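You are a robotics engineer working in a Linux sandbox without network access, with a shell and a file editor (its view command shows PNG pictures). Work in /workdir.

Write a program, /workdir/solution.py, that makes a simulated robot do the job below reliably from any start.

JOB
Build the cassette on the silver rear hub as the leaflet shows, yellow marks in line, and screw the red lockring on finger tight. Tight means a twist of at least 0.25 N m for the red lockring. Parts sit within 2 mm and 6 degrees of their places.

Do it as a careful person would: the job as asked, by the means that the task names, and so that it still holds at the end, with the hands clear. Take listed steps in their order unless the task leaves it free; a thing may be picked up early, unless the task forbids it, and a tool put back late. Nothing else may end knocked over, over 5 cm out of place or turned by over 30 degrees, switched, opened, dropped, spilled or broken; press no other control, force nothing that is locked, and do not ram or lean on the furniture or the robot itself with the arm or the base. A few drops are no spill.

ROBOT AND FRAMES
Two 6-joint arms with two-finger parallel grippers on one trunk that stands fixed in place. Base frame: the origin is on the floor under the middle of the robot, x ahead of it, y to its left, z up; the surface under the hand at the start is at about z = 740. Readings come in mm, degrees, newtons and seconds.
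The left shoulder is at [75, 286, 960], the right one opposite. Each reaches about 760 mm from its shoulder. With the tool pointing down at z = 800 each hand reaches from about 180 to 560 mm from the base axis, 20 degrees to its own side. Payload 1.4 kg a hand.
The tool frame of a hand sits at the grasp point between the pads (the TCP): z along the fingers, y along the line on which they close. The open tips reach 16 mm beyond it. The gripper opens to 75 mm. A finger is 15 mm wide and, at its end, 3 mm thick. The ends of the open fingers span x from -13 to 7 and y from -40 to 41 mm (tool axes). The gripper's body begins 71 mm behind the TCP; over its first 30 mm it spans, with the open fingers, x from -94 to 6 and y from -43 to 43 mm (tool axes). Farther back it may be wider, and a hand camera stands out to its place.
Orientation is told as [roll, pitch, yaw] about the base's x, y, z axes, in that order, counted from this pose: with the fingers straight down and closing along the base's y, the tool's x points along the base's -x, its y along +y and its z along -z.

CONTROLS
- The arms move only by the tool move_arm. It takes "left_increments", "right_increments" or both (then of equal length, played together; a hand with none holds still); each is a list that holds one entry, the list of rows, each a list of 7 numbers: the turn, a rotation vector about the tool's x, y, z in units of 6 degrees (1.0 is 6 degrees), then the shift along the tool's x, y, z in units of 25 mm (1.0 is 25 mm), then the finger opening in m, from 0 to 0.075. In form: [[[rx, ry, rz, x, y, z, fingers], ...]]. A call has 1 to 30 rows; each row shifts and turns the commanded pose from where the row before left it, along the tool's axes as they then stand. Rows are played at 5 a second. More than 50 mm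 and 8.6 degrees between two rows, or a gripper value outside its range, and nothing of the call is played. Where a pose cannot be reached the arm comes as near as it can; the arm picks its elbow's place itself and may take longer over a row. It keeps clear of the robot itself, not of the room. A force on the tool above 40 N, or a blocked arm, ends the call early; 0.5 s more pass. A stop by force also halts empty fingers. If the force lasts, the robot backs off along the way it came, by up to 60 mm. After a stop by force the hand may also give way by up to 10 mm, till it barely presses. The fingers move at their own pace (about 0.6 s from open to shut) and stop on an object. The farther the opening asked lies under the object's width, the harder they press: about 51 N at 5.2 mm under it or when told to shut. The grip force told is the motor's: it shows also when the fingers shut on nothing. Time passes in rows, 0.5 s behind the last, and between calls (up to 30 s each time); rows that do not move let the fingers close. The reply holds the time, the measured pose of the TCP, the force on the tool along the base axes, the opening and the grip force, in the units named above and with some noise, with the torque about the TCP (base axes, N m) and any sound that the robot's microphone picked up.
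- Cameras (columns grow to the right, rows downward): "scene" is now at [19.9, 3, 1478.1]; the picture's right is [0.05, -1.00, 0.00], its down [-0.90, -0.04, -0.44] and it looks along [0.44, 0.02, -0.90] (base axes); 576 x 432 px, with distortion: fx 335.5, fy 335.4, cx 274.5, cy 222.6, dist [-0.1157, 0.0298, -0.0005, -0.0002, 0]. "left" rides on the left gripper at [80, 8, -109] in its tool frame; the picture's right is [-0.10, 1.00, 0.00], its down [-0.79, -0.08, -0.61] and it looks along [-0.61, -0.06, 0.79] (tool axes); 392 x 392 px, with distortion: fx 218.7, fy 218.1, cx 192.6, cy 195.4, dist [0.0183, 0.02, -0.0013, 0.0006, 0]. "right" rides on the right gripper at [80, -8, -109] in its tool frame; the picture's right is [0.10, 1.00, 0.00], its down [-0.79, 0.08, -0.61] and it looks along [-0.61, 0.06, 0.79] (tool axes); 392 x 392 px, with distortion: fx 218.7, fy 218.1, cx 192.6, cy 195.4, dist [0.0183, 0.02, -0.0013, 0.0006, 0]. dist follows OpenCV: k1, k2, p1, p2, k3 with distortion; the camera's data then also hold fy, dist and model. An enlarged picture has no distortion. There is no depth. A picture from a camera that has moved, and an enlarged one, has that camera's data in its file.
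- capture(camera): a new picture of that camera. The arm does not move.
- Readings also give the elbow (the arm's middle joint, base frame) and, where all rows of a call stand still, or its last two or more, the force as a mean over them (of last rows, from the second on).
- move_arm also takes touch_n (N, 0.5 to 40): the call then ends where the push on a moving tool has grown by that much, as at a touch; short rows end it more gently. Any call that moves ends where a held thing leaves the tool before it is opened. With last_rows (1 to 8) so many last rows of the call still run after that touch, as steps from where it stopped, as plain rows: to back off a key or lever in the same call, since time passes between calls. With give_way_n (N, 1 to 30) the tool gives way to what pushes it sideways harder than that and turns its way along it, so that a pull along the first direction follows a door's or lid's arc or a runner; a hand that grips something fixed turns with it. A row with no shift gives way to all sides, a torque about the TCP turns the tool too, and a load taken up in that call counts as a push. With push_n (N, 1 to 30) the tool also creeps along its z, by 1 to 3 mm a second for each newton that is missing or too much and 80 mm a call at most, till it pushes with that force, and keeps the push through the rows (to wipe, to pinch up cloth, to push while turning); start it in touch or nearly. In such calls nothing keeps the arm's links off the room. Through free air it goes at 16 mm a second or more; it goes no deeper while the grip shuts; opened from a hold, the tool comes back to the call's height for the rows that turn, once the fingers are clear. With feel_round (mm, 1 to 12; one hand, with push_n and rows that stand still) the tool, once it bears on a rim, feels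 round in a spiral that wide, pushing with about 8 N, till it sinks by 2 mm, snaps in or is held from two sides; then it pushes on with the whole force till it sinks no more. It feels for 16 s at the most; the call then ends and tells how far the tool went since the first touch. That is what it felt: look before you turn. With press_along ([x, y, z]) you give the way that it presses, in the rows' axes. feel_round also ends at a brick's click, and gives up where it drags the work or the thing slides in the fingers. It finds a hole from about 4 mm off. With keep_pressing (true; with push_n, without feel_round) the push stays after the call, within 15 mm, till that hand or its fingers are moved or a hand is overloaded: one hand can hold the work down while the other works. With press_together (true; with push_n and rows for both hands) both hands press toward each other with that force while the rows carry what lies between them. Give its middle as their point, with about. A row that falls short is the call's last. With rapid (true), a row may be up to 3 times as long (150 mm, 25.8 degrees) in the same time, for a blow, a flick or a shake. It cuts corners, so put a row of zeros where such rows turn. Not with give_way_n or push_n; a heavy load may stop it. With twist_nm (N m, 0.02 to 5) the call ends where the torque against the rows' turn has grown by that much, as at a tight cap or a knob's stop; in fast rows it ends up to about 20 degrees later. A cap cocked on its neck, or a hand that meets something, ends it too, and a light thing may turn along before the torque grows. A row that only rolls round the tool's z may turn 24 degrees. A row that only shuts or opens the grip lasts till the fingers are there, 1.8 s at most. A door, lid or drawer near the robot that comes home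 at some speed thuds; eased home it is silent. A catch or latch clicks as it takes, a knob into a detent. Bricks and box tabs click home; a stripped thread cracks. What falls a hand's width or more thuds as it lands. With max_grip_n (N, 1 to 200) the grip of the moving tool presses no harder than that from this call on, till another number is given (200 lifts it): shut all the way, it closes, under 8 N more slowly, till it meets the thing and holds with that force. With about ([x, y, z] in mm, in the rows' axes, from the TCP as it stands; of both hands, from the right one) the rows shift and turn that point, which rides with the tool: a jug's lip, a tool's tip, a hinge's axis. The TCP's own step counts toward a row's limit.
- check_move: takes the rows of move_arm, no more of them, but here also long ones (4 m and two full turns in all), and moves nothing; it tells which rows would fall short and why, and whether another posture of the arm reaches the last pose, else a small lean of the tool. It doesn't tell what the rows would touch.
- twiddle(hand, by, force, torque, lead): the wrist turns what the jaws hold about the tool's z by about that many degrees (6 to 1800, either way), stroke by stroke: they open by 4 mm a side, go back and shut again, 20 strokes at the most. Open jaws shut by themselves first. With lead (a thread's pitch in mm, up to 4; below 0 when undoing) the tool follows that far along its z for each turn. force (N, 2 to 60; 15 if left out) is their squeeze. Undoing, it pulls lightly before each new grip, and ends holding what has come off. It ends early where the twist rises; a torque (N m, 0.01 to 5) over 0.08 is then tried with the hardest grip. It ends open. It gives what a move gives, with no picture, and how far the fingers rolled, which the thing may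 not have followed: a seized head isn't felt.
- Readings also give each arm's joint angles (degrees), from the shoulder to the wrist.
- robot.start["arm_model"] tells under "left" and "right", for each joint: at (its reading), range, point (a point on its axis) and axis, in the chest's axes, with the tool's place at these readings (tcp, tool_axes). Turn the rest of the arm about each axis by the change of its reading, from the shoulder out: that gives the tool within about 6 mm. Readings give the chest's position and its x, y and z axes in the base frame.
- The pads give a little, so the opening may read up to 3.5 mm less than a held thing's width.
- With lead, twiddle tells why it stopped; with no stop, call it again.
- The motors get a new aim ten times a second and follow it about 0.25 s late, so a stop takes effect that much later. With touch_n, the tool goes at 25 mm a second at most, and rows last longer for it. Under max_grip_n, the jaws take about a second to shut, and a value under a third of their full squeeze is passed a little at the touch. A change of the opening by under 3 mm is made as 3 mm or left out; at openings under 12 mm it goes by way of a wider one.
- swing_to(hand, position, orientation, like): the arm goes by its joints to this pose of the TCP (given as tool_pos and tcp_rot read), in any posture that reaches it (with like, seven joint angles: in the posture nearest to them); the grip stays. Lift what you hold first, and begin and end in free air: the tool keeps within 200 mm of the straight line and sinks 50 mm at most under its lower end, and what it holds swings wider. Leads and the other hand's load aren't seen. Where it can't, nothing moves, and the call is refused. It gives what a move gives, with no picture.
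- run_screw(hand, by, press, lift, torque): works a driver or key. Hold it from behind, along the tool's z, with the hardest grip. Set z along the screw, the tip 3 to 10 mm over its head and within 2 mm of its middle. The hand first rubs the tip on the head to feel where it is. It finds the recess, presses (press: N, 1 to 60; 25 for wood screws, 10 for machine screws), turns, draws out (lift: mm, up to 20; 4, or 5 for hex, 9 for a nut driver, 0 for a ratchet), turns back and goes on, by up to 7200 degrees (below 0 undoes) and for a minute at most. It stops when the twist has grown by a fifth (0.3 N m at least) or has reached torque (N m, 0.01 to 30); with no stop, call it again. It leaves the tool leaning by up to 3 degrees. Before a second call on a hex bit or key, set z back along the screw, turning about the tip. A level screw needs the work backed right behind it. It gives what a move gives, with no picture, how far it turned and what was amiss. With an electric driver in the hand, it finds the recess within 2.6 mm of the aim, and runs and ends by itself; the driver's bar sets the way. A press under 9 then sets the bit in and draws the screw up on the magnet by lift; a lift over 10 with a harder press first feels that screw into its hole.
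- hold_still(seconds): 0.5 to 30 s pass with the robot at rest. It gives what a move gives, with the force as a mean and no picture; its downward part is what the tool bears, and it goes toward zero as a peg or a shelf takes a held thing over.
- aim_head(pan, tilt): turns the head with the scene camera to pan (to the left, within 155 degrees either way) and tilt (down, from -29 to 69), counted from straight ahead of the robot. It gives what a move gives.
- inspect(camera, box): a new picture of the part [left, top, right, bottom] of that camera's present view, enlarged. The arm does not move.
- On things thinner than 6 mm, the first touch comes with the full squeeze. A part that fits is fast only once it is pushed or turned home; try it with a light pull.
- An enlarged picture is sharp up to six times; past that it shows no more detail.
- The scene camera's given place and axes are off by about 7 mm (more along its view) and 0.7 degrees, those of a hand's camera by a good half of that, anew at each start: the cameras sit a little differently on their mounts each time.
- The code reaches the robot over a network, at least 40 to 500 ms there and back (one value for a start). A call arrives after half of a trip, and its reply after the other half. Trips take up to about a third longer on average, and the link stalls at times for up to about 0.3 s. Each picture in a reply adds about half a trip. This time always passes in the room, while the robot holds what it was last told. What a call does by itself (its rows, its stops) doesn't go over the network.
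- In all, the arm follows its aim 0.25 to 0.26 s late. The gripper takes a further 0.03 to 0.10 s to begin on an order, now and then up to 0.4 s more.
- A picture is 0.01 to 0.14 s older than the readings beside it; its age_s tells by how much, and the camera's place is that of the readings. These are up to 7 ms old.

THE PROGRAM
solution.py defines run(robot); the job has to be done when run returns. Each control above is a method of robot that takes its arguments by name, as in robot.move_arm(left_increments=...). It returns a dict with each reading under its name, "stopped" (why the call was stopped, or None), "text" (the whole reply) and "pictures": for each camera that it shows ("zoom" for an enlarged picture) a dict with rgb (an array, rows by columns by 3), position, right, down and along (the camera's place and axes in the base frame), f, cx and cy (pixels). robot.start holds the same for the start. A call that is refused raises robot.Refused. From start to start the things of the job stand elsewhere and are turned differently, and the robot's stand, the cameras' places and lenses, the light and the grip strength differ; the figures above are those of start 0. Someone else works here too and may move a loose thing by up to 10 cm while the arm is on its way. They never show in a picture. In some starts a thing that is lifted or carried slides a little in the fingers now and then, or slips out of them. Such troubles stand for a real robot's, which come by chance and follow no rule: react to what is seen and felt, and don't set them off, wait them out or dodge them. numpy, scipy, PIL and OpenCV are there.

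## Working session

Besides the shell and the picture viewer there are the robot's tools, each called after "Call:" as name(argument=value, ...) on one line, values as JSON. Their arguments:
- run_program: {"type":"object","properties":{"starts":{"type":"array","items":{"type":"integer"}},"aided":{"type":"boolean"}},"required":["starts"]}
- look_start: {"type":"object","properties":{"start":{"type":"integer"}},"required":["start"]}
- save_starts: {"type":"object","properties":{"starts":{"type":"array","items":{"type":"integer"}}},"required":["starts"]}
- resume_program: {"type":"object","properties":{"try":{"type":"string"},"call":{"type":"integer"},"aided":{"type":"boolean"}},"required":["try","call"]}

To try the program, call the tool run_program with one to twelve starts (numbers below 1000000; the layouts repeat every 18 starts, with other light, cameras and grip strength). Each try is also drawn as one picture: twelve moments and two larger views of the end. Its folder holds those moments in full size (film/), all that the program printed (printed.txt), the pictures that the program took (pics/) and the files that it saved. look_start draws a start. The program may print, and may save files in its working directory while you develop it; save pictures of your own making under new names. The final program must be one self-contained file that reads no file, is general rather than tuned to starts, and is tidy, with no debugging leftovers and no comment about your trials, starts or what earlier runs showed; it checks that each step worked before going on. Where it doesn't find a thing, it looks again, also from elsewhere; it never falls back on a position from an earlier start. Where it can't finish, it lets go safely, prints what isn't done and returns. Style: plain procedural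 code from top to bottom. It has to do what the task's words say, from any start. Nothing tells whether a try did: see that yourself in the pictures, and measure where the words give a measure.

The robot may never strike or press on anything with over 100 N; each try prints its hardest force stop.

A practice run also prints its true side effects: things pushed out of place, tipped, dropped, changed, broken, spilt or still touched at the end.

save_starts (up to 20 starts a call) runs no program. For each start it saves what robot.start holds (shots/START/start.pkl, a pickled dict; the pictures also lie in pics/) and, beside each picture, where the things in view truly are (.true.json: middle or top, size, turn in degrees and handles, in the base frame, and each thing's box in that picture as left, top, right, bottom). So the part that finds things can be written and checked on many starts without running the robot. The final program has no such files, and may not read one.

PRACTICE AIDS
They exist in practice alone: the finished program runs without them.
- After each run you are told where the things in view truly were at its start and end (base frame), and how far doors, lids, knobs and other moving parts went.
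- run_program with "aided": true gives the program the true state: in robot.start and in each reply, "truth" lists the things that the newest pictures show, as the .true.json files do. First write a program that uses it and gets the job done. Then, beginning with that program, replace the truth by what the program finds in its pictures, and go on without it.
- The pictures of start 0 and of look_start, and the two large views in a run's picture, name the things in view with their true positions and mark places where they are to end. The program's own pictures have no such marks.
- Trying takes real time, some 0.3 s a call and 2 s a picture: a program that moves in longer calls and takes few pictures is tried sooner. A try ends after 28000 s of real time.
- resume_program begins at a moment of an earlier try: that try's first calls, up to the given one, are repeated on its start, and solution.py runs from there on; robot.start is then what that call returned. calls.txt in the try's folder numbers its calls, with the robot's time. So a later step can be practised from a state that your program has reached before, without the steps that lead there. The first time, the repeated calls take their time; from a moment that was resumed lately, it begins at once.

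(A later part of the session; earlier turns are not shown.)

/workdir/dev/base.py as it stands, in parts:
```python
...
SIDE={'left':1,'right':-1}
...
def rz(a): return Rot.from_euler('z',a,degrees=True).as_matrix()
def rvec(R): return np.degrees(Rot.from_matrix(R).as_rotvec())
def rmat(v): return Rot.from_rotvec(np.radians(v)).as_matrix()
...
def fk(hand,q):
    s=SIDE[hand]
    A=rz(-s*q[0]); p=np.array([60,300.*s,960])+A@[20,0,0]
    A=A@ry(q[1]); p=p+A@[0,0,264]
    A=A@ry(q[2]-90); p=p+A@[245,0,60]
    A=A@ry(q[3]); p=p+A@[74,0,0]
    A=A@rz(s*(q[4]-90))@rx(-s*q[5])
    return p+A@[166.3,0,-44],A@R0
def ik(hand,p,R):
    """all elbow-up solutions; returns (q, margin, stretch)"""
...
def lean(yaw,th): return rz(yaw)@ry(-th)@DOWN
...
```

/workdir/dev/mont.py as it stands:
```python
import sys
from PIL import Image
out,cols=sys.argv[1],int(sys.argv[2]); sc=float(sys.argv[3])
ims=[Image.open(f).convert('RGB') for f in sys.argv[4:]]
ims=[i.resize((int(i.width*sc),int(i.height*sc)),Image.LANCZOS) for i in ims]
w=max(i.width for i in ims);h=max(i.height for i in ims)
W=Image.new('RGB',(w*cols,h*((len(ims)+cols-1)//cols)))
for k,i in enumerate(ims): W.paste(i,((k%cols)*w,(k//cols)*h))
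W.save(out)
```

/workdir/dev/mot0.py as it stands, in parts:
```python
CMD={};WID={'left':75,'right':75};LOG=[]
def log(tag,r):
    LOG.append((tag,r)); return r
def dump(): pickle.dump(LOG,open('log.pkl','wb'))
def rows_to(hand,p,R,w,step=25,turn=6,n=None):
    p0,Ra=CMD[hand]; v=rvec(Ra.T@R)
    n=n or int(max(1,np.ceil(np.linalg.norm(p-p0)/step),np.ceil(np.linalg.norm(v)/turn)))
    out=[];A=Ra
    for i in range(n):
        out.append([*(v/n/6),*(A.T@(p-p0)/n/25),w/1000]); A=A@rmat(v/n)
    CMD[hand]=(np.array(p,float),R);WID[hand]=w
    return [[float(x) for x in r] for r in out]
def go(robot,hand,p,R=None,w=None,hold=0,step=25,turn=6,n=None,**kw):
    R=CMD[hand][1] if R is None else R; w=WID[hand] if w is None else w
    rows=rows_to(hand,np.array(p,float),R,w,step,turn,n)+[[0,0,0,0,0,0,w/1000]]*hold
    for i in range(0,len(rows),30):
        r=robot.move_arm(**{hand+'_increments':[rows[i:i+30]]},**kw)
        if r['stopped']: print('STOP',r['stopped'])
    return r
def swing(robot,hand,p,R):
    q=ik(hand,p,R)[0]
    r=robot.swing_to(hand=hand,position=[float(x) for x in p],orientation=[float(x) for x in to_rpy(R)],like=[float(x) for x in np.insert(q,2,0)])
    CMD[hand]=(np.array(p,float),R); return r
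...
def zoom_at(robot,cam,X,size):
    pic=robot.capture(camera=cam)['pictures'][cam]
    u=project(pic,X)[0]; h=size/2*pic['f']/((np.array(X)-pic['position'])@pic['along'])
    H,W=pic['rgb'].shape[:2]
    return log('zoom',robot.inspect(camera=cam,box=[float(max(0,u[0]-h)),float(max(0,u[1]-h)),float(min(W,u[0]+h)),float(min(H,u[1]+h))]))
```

View /workdir/pics/a.png

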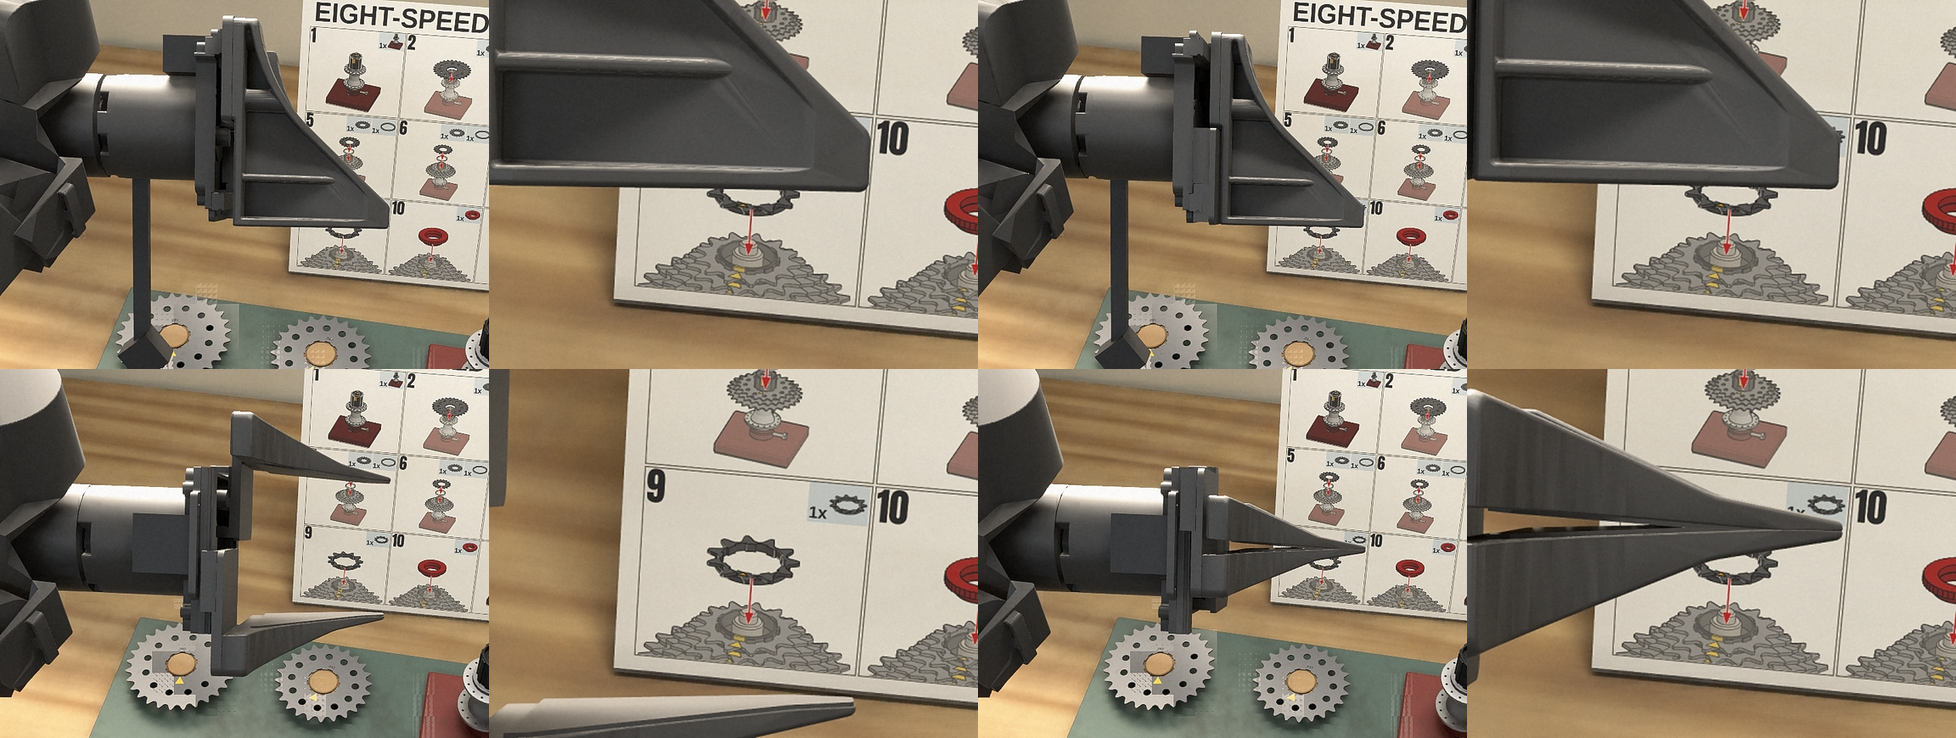

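```bash
cd /workdir; cat >> dev/mot0.py <<'E'
def cam_tool(h):
    s=SIDE[h]; return np.array([80,8.*s,-109]),np.array([-.61,-.06*s,.79])
def view_pose(h,X,C,tipz):
    c,a=cam_tool(h); best=None; X=np.array(X,float);C=np.array(C,float)
    v=(X-C)/np.linalg.norm(X-C)
    for yaw in range(-180,180,10):
        for th in range(-40,61,5):
            R=lean(yaw,th); p=C-R@c
            off=np.degrees(np.arccos(v@R@a))
            vt=R.T@v
            if off>30 or vt[0]>-0.0 +0.2 or vt[0]<-0.5 or p[2]<tipz: continue
            q,m,d=ik(h,p,R)
            sc=min(m,(510-d)/2,15)-off*.3
            if m>3 and d<508 and (best is None or sc>best[0]): best=(sc,p,R,yaw,th,off)
    print('view',best and best[3:])
    return best and best[1:3]
E
cat > dev/e1.py <<'E'
def run(robot):
    log('start',robot.start)
    H=np.array([435,95,880.])
    swing(robot,'right',np.array([300,-380,990.]),lean(0,10))
    def see(h,X,C,tipz,sizes):
        v=view_pose(h,X,C,tipz)
        if v is None: return
        go(robot,h,[*CMD[h][0][:2],990]) if h in CMD and CMD[h][0][2]<900 else None
        swing(robot,h,*v)
        robot.hold_still(seconds=1)
        pic=log('full',robot.capture(camera=h))
        for s in sizes: zoom_at(robot,h,X,s)
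    see('left',H,H+[0,0,140],915,[80,50])
    see('left',H-[0,0,15],H+[-130,0,35],915,[80])
    for X in ([290,430,770],[450,420,770],[455,265,770],[305,305,770],[290,195,770]):
        see('left',X,np.array(X)+[0,0,160],800,[135,60])
    swing(robot,'left',np.array([300,400,990.]),lean(0,10))
    for X in ([465,-45,770],[470,-148,770],[470,-240,770],[275,-105,772],[325,-255,770]):
        see('right',X,np.array(X)+[0,0,150],800,[90])
    for X in ([470,-148,770],[275,-105,772],[325,-255,770]):
        see('right',X,np.array(X)+[-130,-40,70],800,[80])
    dump()
E
cat dev/base.py dev/mot0.py dev/e1.py > solution.py
```

```text
(no output)
```

Call:
run_program(starts=[13])

```text
start 13: the program crashed; ended at 20 s after 31 calls; force stops 0; side effects: cog hub tipped; picture: runs/006_start13/film.png
truly, at the start (base frame, mm): twenty-eight-tooth sprocket middle [450.0, 420.0, 770.0], turned -78.0 degrees; black spacer ring middle [275.0, -30.0, 772.0], turned -90.0 degrees; twenty-four-tooth sprocket middle [455.0, 265.0, 770.0], turned -105.0 degrees; black spacer ring middle [275.0, -105.0, 772.0], turned -90.0 degrees; twenty-one-tooth sprocket middle [290.0, 430.0, 770.0], turned -70.0 degrees; black spacer ring middle [275.0, -180.0, 772.0], turned -90.0 degrees; nineteen-tooth sprocket middle [305.0, 305.0, 770.0], turned -98.0 degrees; black spacer ring middle [360.0, -30.0, 772.0], turned -90.0 degrees; seventeen-tooth sprocket middle [465.0, -45.0, 770.0], turned -76.0 degrees; black spacer ring middle [360.0, -105.0, 772.0], turned -90.0 degrees; fifteen-tooth sprocket middle [290.0, 195.0, 770.0], turned -108.0 degrees; black spacer ring middle [360.0, -180.0, 772.0], turned -90.0 degrees; thirteen-tooth sprocket middle [470.0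, -240.0, 770.0], turned -81.0 degrees; eleven-tooth sprocket middle [470.0, -148.0, 771.0], turned -102.0 degrees; red lockring middle [325.0, -255.0, 766.0], turned -90.0 degrees; silver rear hub middle [435.0, 95.0, 819.0], turned -90.0 degrees
truly, at the end (base frame, mm): twenty-eight-tooth sprocket middle [450.0, 420.0, 770.0], turned -78.0 degrees; black spacer ring middle [275.0, -30.0, 772.0], turned -90.0 degrees; twenty-four-tooth sprocket middle [436.0, 299.0, 766.0], turned -106.0 degrees; black spacer ring middle [275.0, -105.0, 772.0], turned -90.0 degrees; twenty-one-tooth sprocket middle [290.0, 430.0, 770.0], turned -70.0 degrees; black spacer ring middle [275.0, -180.0, 772.0], turned -90.0 degrees; nineteen-tooth sprocket middle [305.0, 305.0, 770.0], turned -98.0 degrees; black spacer ring middle [360.0, -30.0, 772.0], turned -90.0 degrees; seventeen-tooth sprocket middle [465.0, -45.0, 770.0], turned -76.0 degrees; black spacer ring middle [360.0, -105.0, 772.0], turned -90.0 degrees; fifteen-tooth sprocket middle [290.0, 195.0, 770.0], turned -108.0 degrees; black spacer ring middle [360.0, -180.0, 772.0], turned -90.0 degrees; thirteen-tooth sprocket middle [470.0, -240.0, 770.0], turned -81.0 degrees; eleven-tooth sprocket middle [470.0, -148.0, 771.0], turned -102.0 degrees; red lockring middle [325.0, -255.0, 766.0], turned -90.0 degrees; silver rear hub middle [416.0, 283.0, 795.0], turned 102.0 degrees
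view None
view (0, 55, np.float64(23.9579939058102))
view (-100, -20, np.float64(18.012429360936316))
view (-100, -20, np.float64(18.012429360936316))
view (-120, -20, np.float64(18.012429360936316))
view (-130, -20, np.float64(18.012429360936316))
Traceback (most recent call last):
  File "solution.py", line 108, in run
    see('left',X,np.array(X)+[0,0,160],800,[135,60])
    ~~~^^^^^^^^^^^^^^^^^^^^^^^^^^^^^^^^^^^^^^^^^^^^^
  File "solution.py", line 101, in see
    swing(robot,h,*v)
    ~~~~~^^^^^^^^^^^^
  File "solution.py", line 61, in swing
    r=robot.swing_to(hand=hand,position=[float(x) for x in p],orientation=[float(x) for x in to_rpy(R)],like=[float(x) for x in np.insert(q,2,0)])
Refused: it found no way there; nothing moved
```

```bash
cd /workdir; python3 dev/mont.py pics/a.png 4 0.6 runs/006_start13/film/*.png; python3 dev/mont.py pics/b.png 4 1.2 runs/006_start13/pics/*zoom.png
```

```text
(no output)
```

View /workdir/pics/a.png

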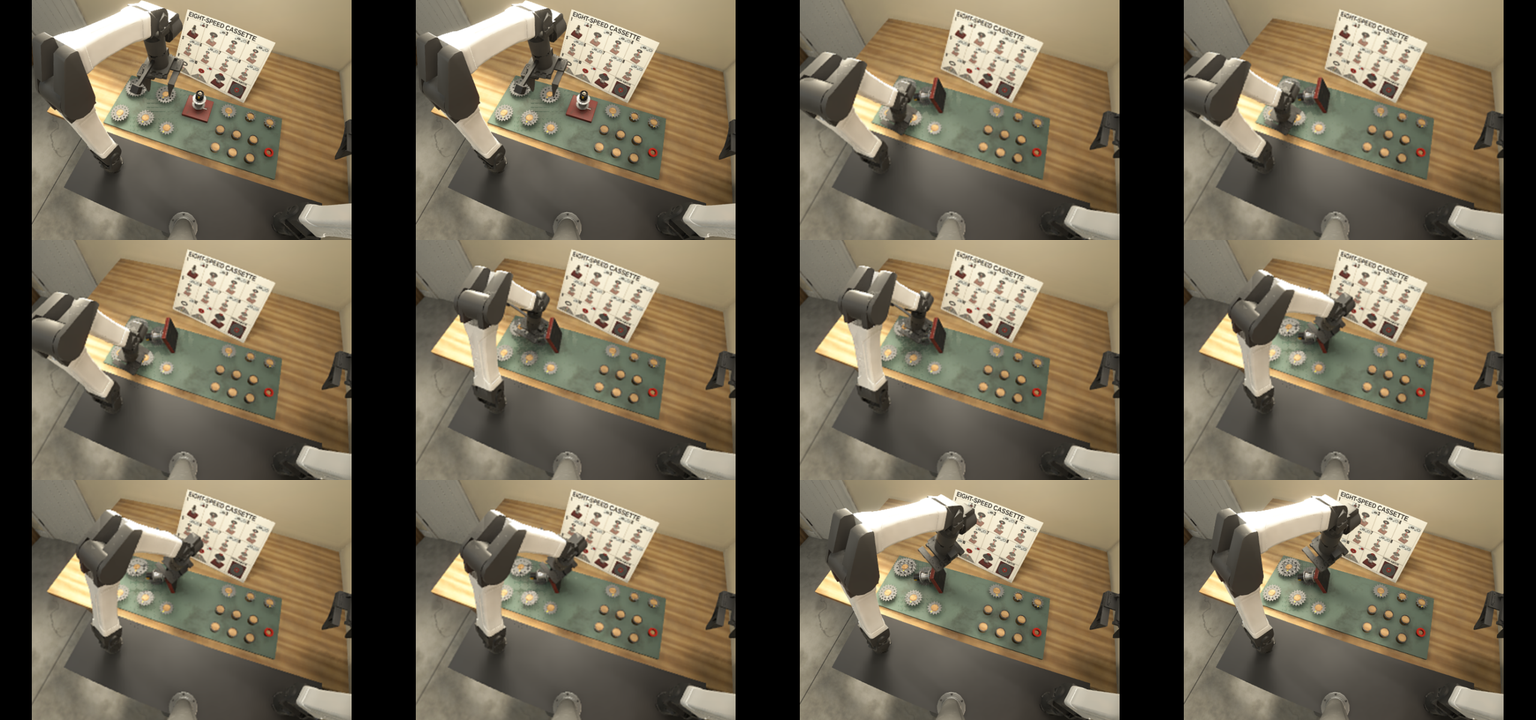

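View /workdir/pics/b.png

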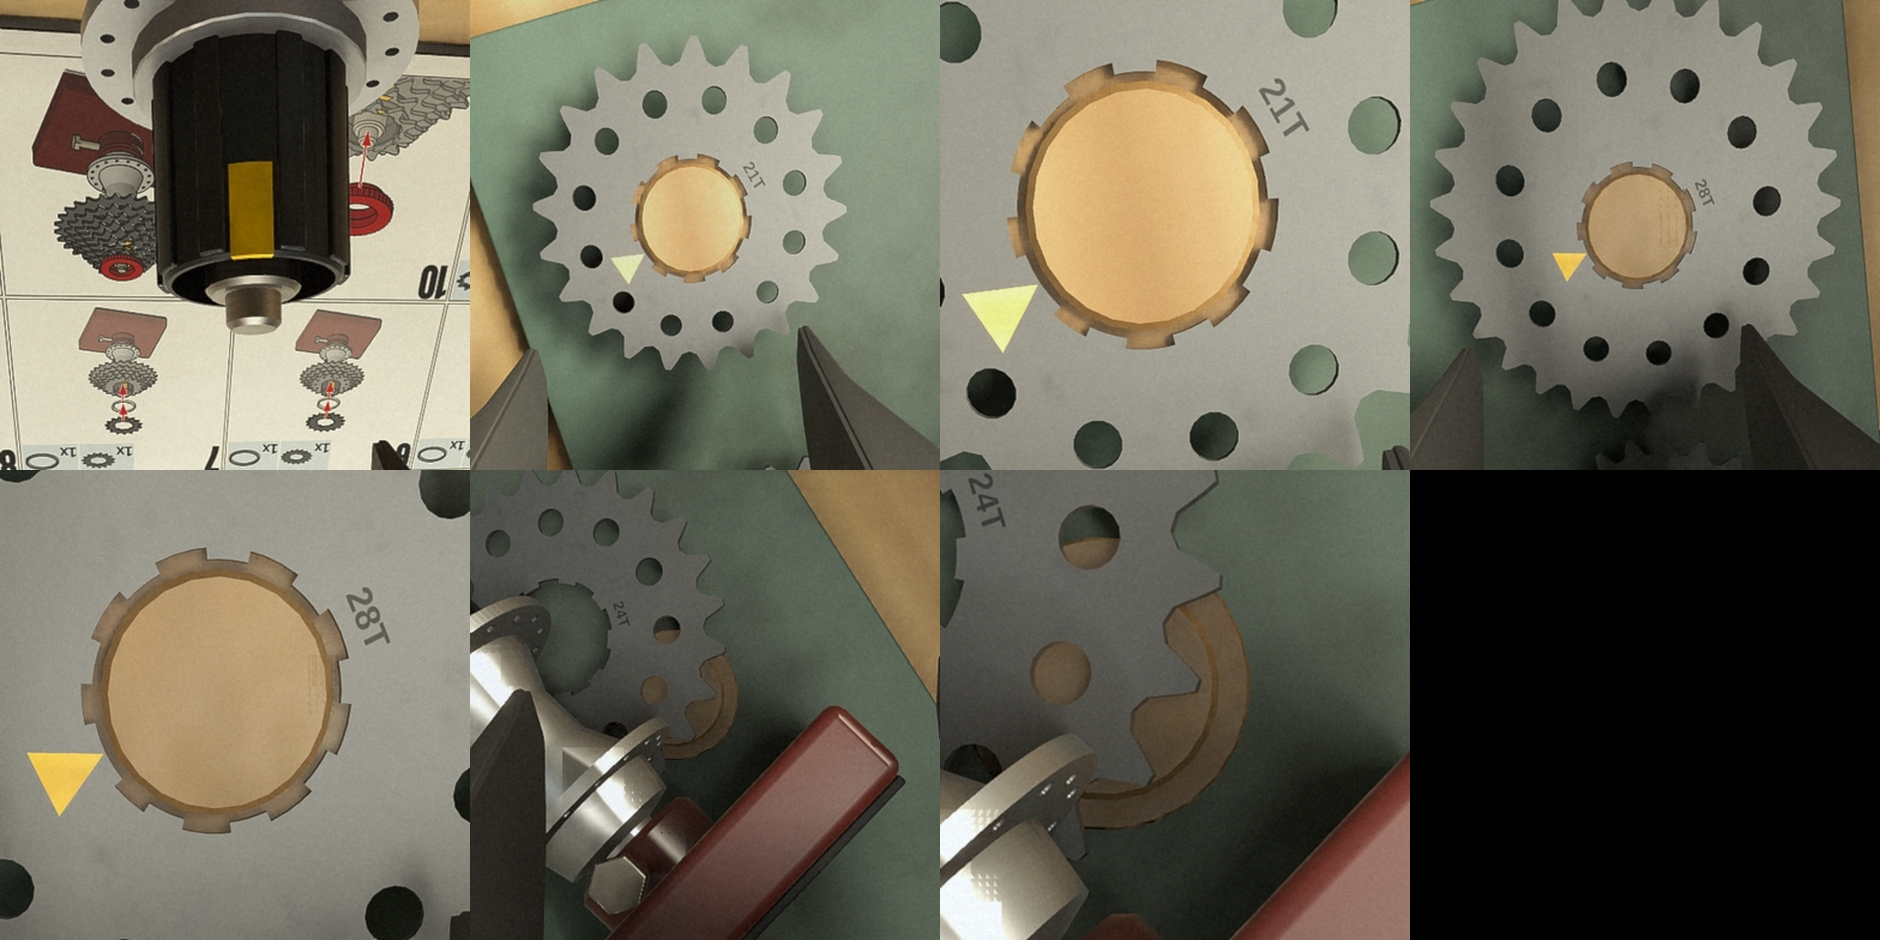

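```bash
cd /workdir; cat >> dev/mot0.py <<'E'
def jmove(robot,h,p,R,w=None,hold=2,**kw):
    """joint-space line"""
    w=WID[h] if w is None else w
    qa=ik(h,*CMD[h])[0]; qb=ik(h,np.array(p,float),R)[0]
    n=int(max(1,np.ceil(max(np.abs(qb-qa).max()/4,np.linalg.norm(p-CMD[h][0])/25,np.linalg.norm(rvec(R@CMD[h][1].T))/5))))
    rows=[]
    for i in range(1,n+1): rows+=rows_to(h,*fk(h,qa+(qb-qa)*i/n),w,45,8)
    rows+=[[0,0,0,0,0,0,w/1000]]*hold
    for i in range(0,len(rows),30):
        r=robot.move_arm(**{h+'_increments':[rows[i:i+30]]},**kw)
        if r['stopped']: print('STOP',r['stopped'])
    return r
E
cat > dev/e1.py <<'E'
def run(robot):
    log('start',robot.start)
    H=np.array([435,95,880.])
    swing(robot,'right',np.array([300,-380,990.]),lean(0,10))
    swing(robot,'left',np.array([300,300,990.]),lean(0,10))
    def see(h,X,C,tipz,sizes):
        v=view_pose(h,X,C,tipz)
        if v is None: return
        p,R=v
        home=np.array([300,300*SIDE[h],960.])
        if CMD[h][0][2]<930 or np.linalg.norm(CMD[h][0]-p)>200: jmove(robot,h,home,lean(0,10))
        jmove(robot,h,p,R)
        robot.hold_still(seconds=1)
        pic=log('full',robot.capture(camera=h))
        for s in sizes: zoom_at(robot,h,X,s)
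    see('left',H,H+[-30,20,160],915,[80])
    see('left',H,H+[-60,60,130],915,[80])
    see('left',H,H+[-100,0,100],915,[80])
    for X in ([455,265,770],[305,305,770],[290,195,770]):
        see('left',X,np.array(X)+[-20,10,170],810,[125,60])
    jmove(robot,'left',np.array([300,400,990.]),lean(0,10))
    for X in ([465,-45,770],[470,-148,770],[470,-240,770],[275,-105,772],[325,-255,770]):
        see('right',X,np.array(X)+[-20,-30,160],800,[90])
    for X in ([470,-148,770],[275,-105,772],[325,-255,770]):
        see('right',X,np.array(X)+[-130,-40,90],800,[80])
    jmove(robot,'right',np.array([300,-380,990.]),lean(0,10))
    dump()
E
cat dev/base.py dev/mot0.py dev/e1.py > solution.py
```

```text
(no output)
```

Call:
run_program(starts=[13])

```text
start 13: the program ran to its end; ended at 141 s after 94 calls; force stops 0; side effects: none; picture: runs/007_start13/film.png
truly, at the start (base frame, mm): twenty-eight-tooth sprocket middle [450.0, 420.0, 770.0], turned -78.0 degrees; black spacer ring middle [275.0, -30.0, 772.0], turned -90.0 degrees; twenty-four-tooth sprocket middle [455.0, 265.0, 770.0], turned -105.0 degrees; black spacer ring middle [275.0, -105.0, 772.0], turned -90.0 degrees; twenty-one-tooth sprocket middle [290.0, 430.0, 770.0], turned -70.0 degrees; black spacer ring middle [275.0, -180.0, 772.0], turned -90.0 degrees; nineteen-tooth sprocket middle [305.0, 305.0, 770.0], turned -98.0 degrees; black spacer ring middle [360.0, -30.0, 772.0], turned -90.0 degrees; seventeen-tooth sprocket middle [465.0, -45.0, 770.0], turned -76.0 degrees; black spacer ring middle [360.0, -105.0, 772.0], turned -90.0 degrees; fifteen-tooth sprocket middle [290.0, 195.0, 770.0], turned -108.0 degrees; black spacer ring middle [360.0, -180.0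, 772.0], turned -90.0 degrees; thirteen-tooth sprocket middle [470.0, -240.0, 770.0], turned -81.0 degrees; eleven-tooth sprocket middle [470.0, -148.0, 771.0], turned -102.0 degrees; red lockring middle [325.0, -255.0, 766.0], turned -90.0 degrees; silver rear hub middle [435.0, 95.0, 819.0], turned -90.0 degrees
truly, at the end (base frame, mm): twenty-eight-tooth sprocket middle [450.0, 420.0, 770.0], turned -78.0 degrees; black spacer ring middle [275.0, -30.0, 772.0], turned -90.0 degrees; twenty-four-tooth sprocket middle [455.0, 265.0, 770.0], turned -105.0 degrees; black spacer ring middle [275.0, -105.0, 772.0], turned -90.0 degrees; twenty-one-tooth sprocket middle [290.0, 430.0, 770.0], turned -70.0 degrees; black spacer ring middle [275.0, -180.0, 772.0], turned -90.0 degrees; nineteen-tooth sprocket middle [305.0, 305.0, 770.0], turned -98.0 degrees; black spacer ring middle [360.0, -30.0, 772.0], turned -90.0 degrees; seventeen-tooth sprocket middle [465.0, -45.0, 770.0], turned -76.0 degrees; black spacer ring middle [360.0, -105.0, 772.0], turned -90.0 degrees; fifteen-tooth sprocket middle [290.0, 195.0, 770.0], turned -108.0 degrees; black spacer ring middle [360.0, -180.0, 772.0], turned -90.0 degrees; thirteen-tooth sprocket middle [470.0, -240.0, 770.0], turned -81.0 degrees; eleven-tooth sprocket middle [470.0, -148.0, 771.0], turned -102.0 degrees; red lockring middle [325.0, -255.0, 766.0], turned -90.0 degrees; silver rear hub middle [435.0, 95.0, 819.0], turned -90.0 degrees
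view (60, -10, np.float64(29.66841562215702))
view (-40, 10, np.float64(14.658162965500154))
view (0, 25, np.float64(18.01242936093629))
view (-60, -20, np.float64(13.703708026765803))
view (-20, -20, np.float64(10.573587445580605))
view (-20, -20, np.float64(10.573587445580605))
view (110, -20, np.float64(16.953432365988093))
view (80, -15, np.float64(13.931215327007324))
view (60, -15, np.float64(10.891045644917103))
view (50, -15, np.float64(10.279230719719536))
view (50, -15, np.float64(10.279230719719536))
view (10, 30, np.float64(11.626251077340944))
view (10, 30, np.float64(11.626251077340944))
view (10, 30, np.float64(11.626251077340944))
```

```bash
cd /workdir; ls runs/007_start13/pics/*zoom.png | tr '\n' ' '; python3 dev/mont.py pics/b.png 5 1 runs/007_start13/pics/*zoom.png
```

```text
runs/007_start13/pics/009_zoom.png runs/007_start13/pics/017_zoom.png runs/007_start13/pics/024_zoom.png runs/007_start13/pics/031_zoom.png runs/007_start13/pics/033_zoom.png runs/007_start13/pics/040_zoom.png runs/007_start13/pics/042_zoom.png runs/007_start13/pics/050_zoom.png runs/007_start13/pics/052_zoom.png runs/007_start13/pics/061_zoom.png runs/007_start13/pics/069_zoom.png runs/007_start13/pics/076_zoom.png runs/007_start13/pics/084_zoom.png runs/007_start13/pics/091_zoom.png runs/007_start13/pics/098_zoom.png runs/007_start13/pics/105_zoom.png runs/007_start13/pics/112_zoom.png 
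```

View /workdir/pics/b.png

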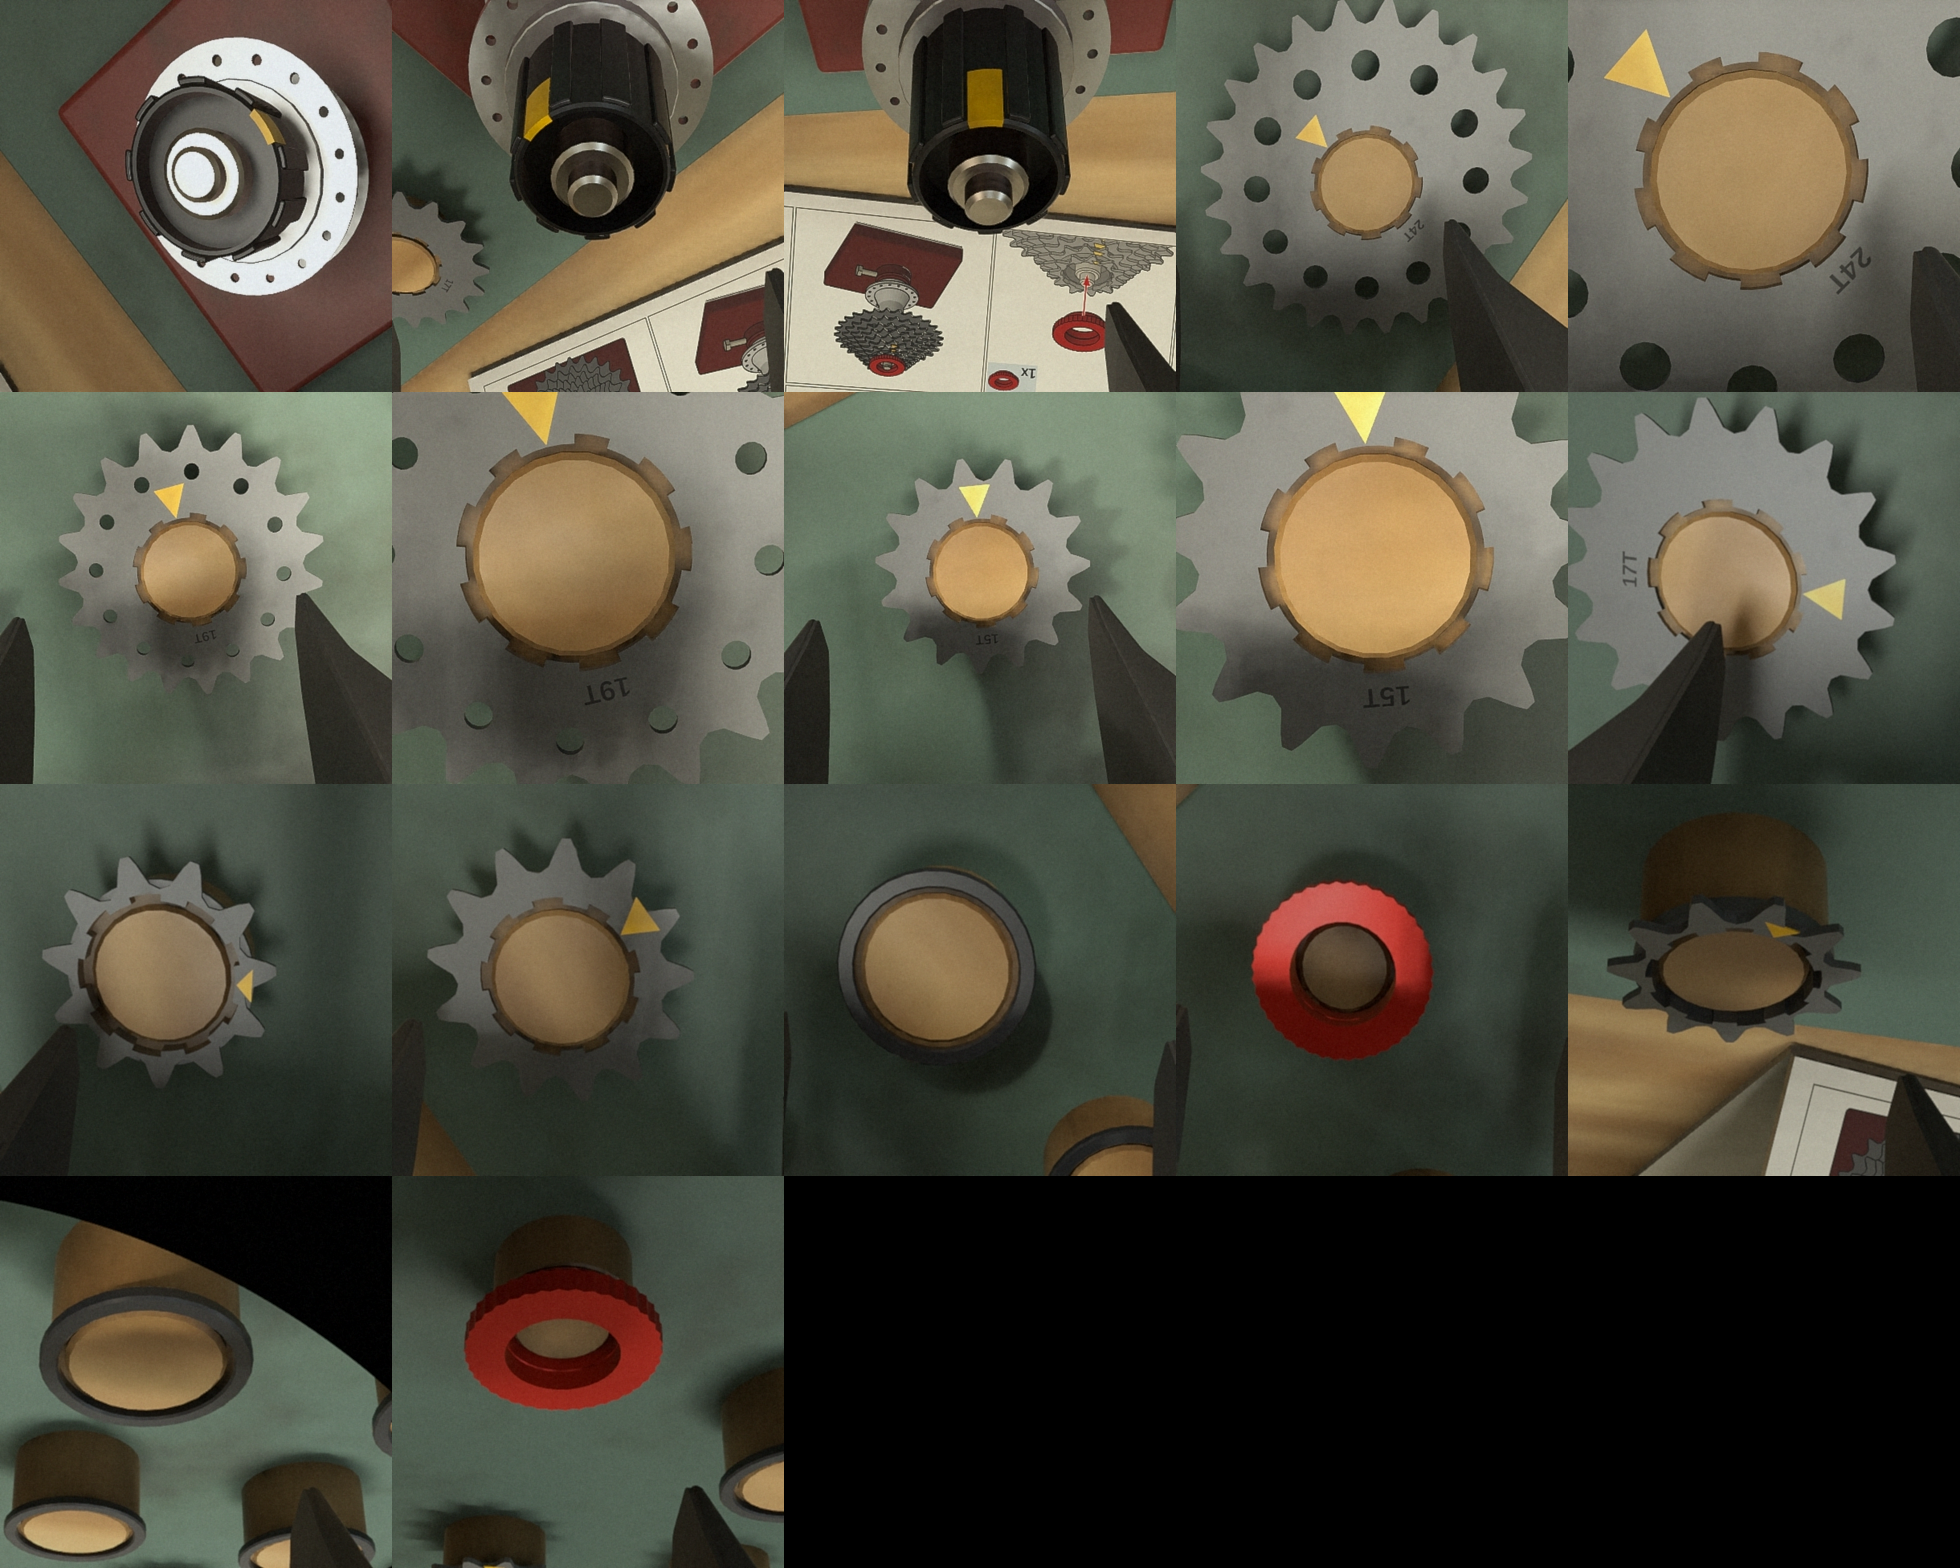

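```bash
cd /workdir; cat > dev/meas.py <<'E'
import sys,json; sys.path.insert(0,'/workdir/dev')
from base import *
from PIL import Image
from scipy.optimize import least_squares
from scipy.ndimage import map_coordinates, gaussian_filter, gaussian_filter1d
def load(f):
    p=json.load(open(f.replace('.png','.json')))
    p={k:(np.array(v) if isinstance(v,list) else v) for k,v in p.items()}
    p['rgb']=np.array(Image.open(f).convert('RGB')); return p
def project(pic,X):
    d=np.atleast_2d(X)-pic['position']; z=d@pic['along']; x=d@pic['right']/z; y=d@pic['down']/z
    if 'dist' in pic:
        k=pic['dist'];r2=x*x+y*y;g=1+k[0]*r2+k[1]*r2*r2+k[4]*r2**3
        x,y=x*g+2*k[2]*x*y+k[3]*(r2+2*x*x),y*g+k[2]*(r2+2*y*y)+2*k[3]*x*y
    return np.c_[pic['f']*x+pic['cx'],pic.get('fy',pic['f'])*y+pic['cy']]
def ray(pic,u): return pic['along']+pic['right']*(u[0]-pic['cx'])/pic['f']+pic['down']*(u[1]-pic['cy'])/pic['f']
def onplane(pic,u,z):
    d=ray(pic,u); return pic['position']+d*(z-pic['position'][2])/d[2]
def rectify(pic,p,R,half,res,z=0):
    g=np.arange(-half,half+1e-6,res); yy,xx=np.meshgrid(-g,-g)
    X=np.c_[xx.ravel(),yy.ravel(),np.full(xx.size,z)]@R.T+p
    u=project(pic,X).astype(np.float32).reshape(len(g),len(g),2)
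    return cv2.remap(pic['rgb'],u[...,0],u[...,1],cv2.INTER_CUBIC)
def polar(pic,p,R,r0,r1,res,z=0,a0=0,a1=360,da=.25):
    rr,aa=np.meshgrid(np.arange(r1,r0-1e-6,-res),np.radians(np.arange(a0,a1,da)),indexing='ij')
    X=np.c_[(rr*np.cos(aa)).ravel(),(rr*np.sin(aa)).ravel(),np.full(rr.size,z)]@R.T+p
    u=project(pic,X).astype(np.float32).reshape(*rr.shape,2)
    return cv2.remap(pic['rgb'],u[...,0],u[...,1],cv2.INTER_CUBIC)
def edges(pic,X,T,L,sig=.8,gam=1):
    u=project(pic,X); t=project(pic,X+T*.01)-u; t/=np.linalg.norm(t,axis=1)[:,None]; n=np.c_[t[:,1],-t[:,0]]
    s=np.arange(-L-2,L+2.01,.5); img=(pic['rgb']/255.)**gam*255
    P=0
    for k in(-1,0,1):
        q=u[:,None]+s[None,:,None]*n[:,None]+k*t[:,None]
        P=P+np.stack([map_coordinates(img[...,c],[q[...,1],q[...,0]],order=1,mode='nearest') for c in range(3)],-1)/3
    G=np.linalg.norm(gaussian_filter1d(P,sig*2,axis=1,order=1),axis=2)*2
    W=G*np.exp(-.5*(s/L)**2); W[:,:4]=0;W[:,-4:]=0
    i=W.argmax(1).clip(1,len(s)-2); k=np.arange(len(u))
    for _ in range(2): i=np.where(G[k,i+1]>G[k,i],i+1,np.where(G[k,i-1]>G[k,i],i-1,i)).clip(1,len(s)-2)
    a,b,c=G[k,i-1],G[k,i],G[k,i+1]; d=s[i]+.5*np.clip(.5*(a-c)/(a-2*b+c-1e-9),-1,1)
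    H,Wd=img.shape[:2]; ok=(u[:,0]>3)&(u[:,1]>3)&(u[:,0]<Wd-4)&(u[:,1]<H-4)
    return u+d[:,None]*n,n,b*ok
def poly(V,step):
    X=[];T=[]
    for a,b in zip(V,np.roll(V,-1,0)):
        X+= [a+(b-a)*f for f in step]; T+=[(b-a)/np.linalg.norm(b-a)]*len(step)
    return np.array(X),np.array(T)
def pol(r,a,z=0): a=np.radians(a); return np.stack(np.broadcast_arrays(r*np.cos(a),r*np.sin(a),z),-1).astype(float)
def circ(r,z=0,a=np.arange(0,360,5.),c=(0,0,0)): return pol(r,a,z)+c,pol(1,a+90)
def cat(*L): return np.vstack([l[0] for l in L]),np.vstack([l[1] for l in L])
def fit(pics,poses,model,th,Ls=(8,5,3,2,2),free=None,gam=1,vis=None):
    """poses per picture; th dict of shape parameters"""
    keys=list(free if free is not None else th); th=dict(th); poses=list(poses)
    for L in Ls:
        X,T=model(th); E=[]
        for j,(pic,(p,R)) in enumerate(zip(pics,poses)):
            e,n,w=edges(pic,X@R.T+p,T@R.T,L,gam=gam); w=np.clip((w-1.5)/5,0,1)
            if vis: w=w*vis(th,R.T@(pic['position']-p),X)
            E.append((e,n,w))
        def un(x):
            t=dict(th); t.update({k:th[k]+v for k,v in zip(keys,x)})
            return t,[(p+x[len(keys)+6*j:][:3],R@rmat(x[len(keys)+6*j+3:][:3])) for j,(p,R) in enumerate(poses)]
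        def res(x):
            t,ps=un(x); X,_=model(t)
            return np.concatenate([((project(pic,X@R.T+p)-e)*n).sum(1)*w for pic,(p,R),(e,n,w) in zip(pics,ps,E)]+[x*.05])
        s=least_squares(res,np.zeros(len(keys)+6*len(pics)),loss='cauchy',f_scale=L/6,max_nfev=15)
        th,poses=un(s.x)
    return th,poses,np.median(np.abs(s.fun[s.fun!=0]))
def draw(pic,X,sc=3,gam=1):
    im=cv2.resize(((pic['rgb']/255.)**gam*255).astype(np.uint8),None,fx=sc,fy=sc,interpolation=cv2.INTER_CUBIC)
    for u in project(pic,X): cv2.circle(im,tuple(int(round((v+.5)*sc*8-4)) for v in u),8,(0,255,0),-1,cv2.LINE_AA,3)
    return im
def save(im,f='/workdir/pics/a.png'): Image.fromarray(im).save(f)
E
cat > /tmp/t.py <<'E'
import sys; sys.path.insert(0,'dev')
from meas import *
import glob
Z6=sorted(glob.glob('runs/006_start13/pics/*zoom.png'));Z7=sorted(glob.glob('runs/007_start13/pics/*zoom.png'))
S={21:(Z6[1],(186,182),-70),28:(Z6[3],(190,190),-78),24:(Z7[3],(192,182),-105),19:(Z7[5],(190,178),-98),15:(Z7[7],(196,179),-108),17:(Z7[9],(159,188),-76),13:(Z7[11],(167,194),-81),11:(Z7[10],(163,188),-102)}
out={};ims=[]
for N,(f,u,yaw) in S.items():
    pic=load(f); Rp=6.35/np.sin(np.pi/N)
    def model(t):
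        P=360/N; a=np.array([-t['a1'],t['a1'],t['a2'],.5,1-t['a2']])*P; r=Rp+np.array([t['tip'],t['tip'],t['r2'],t['root'],t['r2']])
        V=np.vstack([pol(r,a+k*P+t['ph']) for k in range(N)]); return poly(V,[.3,.5,.7])
    th=dict(a1=.07,a2=.33,tip=2.,r2=-3,root=-3.9,ph=0)
    p=onplane(pic,u,771); best=None
    X,T=model(th)
    for s in np.arange(-12,12.1,3):
      for ph in np.arange(0,360/N,2):
        pp=p+s*ray(pic,u); R=rz(yaw-90+ph)
        e,n,w=edges(pic,X@R.T+pp,T@R.T,2); sc=np.minimum(w,10).sum()
        if best is None or sc>best[0]: best=(sc,pp,R)
    th,ps,r=fit([pic],[best[1:]],model,th,Ls=(6,4,3),free=[])
    th,ps,r=fit([pic],ps,model,th,Ls=(3,2,2),free=['a1','a2','r2','root'])
    p,R=ps[0]; print(N,{k:round(float(v),3) for k,v in th.items()},p,rvec(R),round(r,2))
    out[N]=(f,p,R); ims.append(rectify(pic,p,R,60,.25))
pickle.dump(out,open('/tmp/sp.pkl','wb'))
save(np.vstack([np.hstack(ims[:4]),np.hstack(ims[4:])]))
E
python3 /tmp/t.py
```

```text
21 {'a1': 0.075, 'a2': 0.305, 'tip': 2.0, 'r2': -3.492, 'root': -4.457, 'ph': 0.0} [286.65 433.96 769.18] [  -3.59    3.63 -148.39] 0.04
28 {'a1': 0.072, 'a2': 0.306, 'tip': 2.0, 'r2': -3.521, 'root': -4.469, 'ph': 0.0} [447.92 421.74 768.34] [  -3.88    3.28 -163.03] 0.04
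24 {'a1': 0.073, 'a2': 0.306, 'tip': 2.0, 'r2': -3.51, 'root': -4.464, 'ph': 0.0} [451.22 267.18 774.66] [  4.35  -2.9  170.16] 0.04
19 {'a1': 0.075, 'a2': 0.305, 'tip': 2.0, 'r2': -3.501, 'root': -4.435, 'ph': 0.0} [299.19 305.13 775.72] [  4.97  -2.35 174.31] 0.07
15 {'a1': 0.077, 'a2': 0.303, 'tip': 2.0, 'r2': -3.468, 'root': -4.42, 'ph': 0.0} [285.57 197.5  776.32] [  4.34  -2.67 165.71] 0.05
17 {'a1': 0.077, 'a2': 0.305, 'tip': 2.0, 'r2': -3.466, 'root': -4.41, 'ph': 0.0} [471.1  -44.59 779.43] [  -3.16   -1.5  -147.33] 0.09
13 {'a1': 0.08, 'a2': 0.305, 'tip': 2.0, 'r2': -3.46, 'root': -4.381, 'ph': 0.0} [ 474.19 -244.21  780.38] [  -3.38   -0.37 -147.39] 0.08
11 {'a1': 0.076, 'a2': 0.274, 'tip': 2.0, 'r2': -2.904, 'root': -2.937, 'ph': 0.0} [ 476.06 -151.7   779.98] [ -5.97  14.69 178.59] 0.29
```

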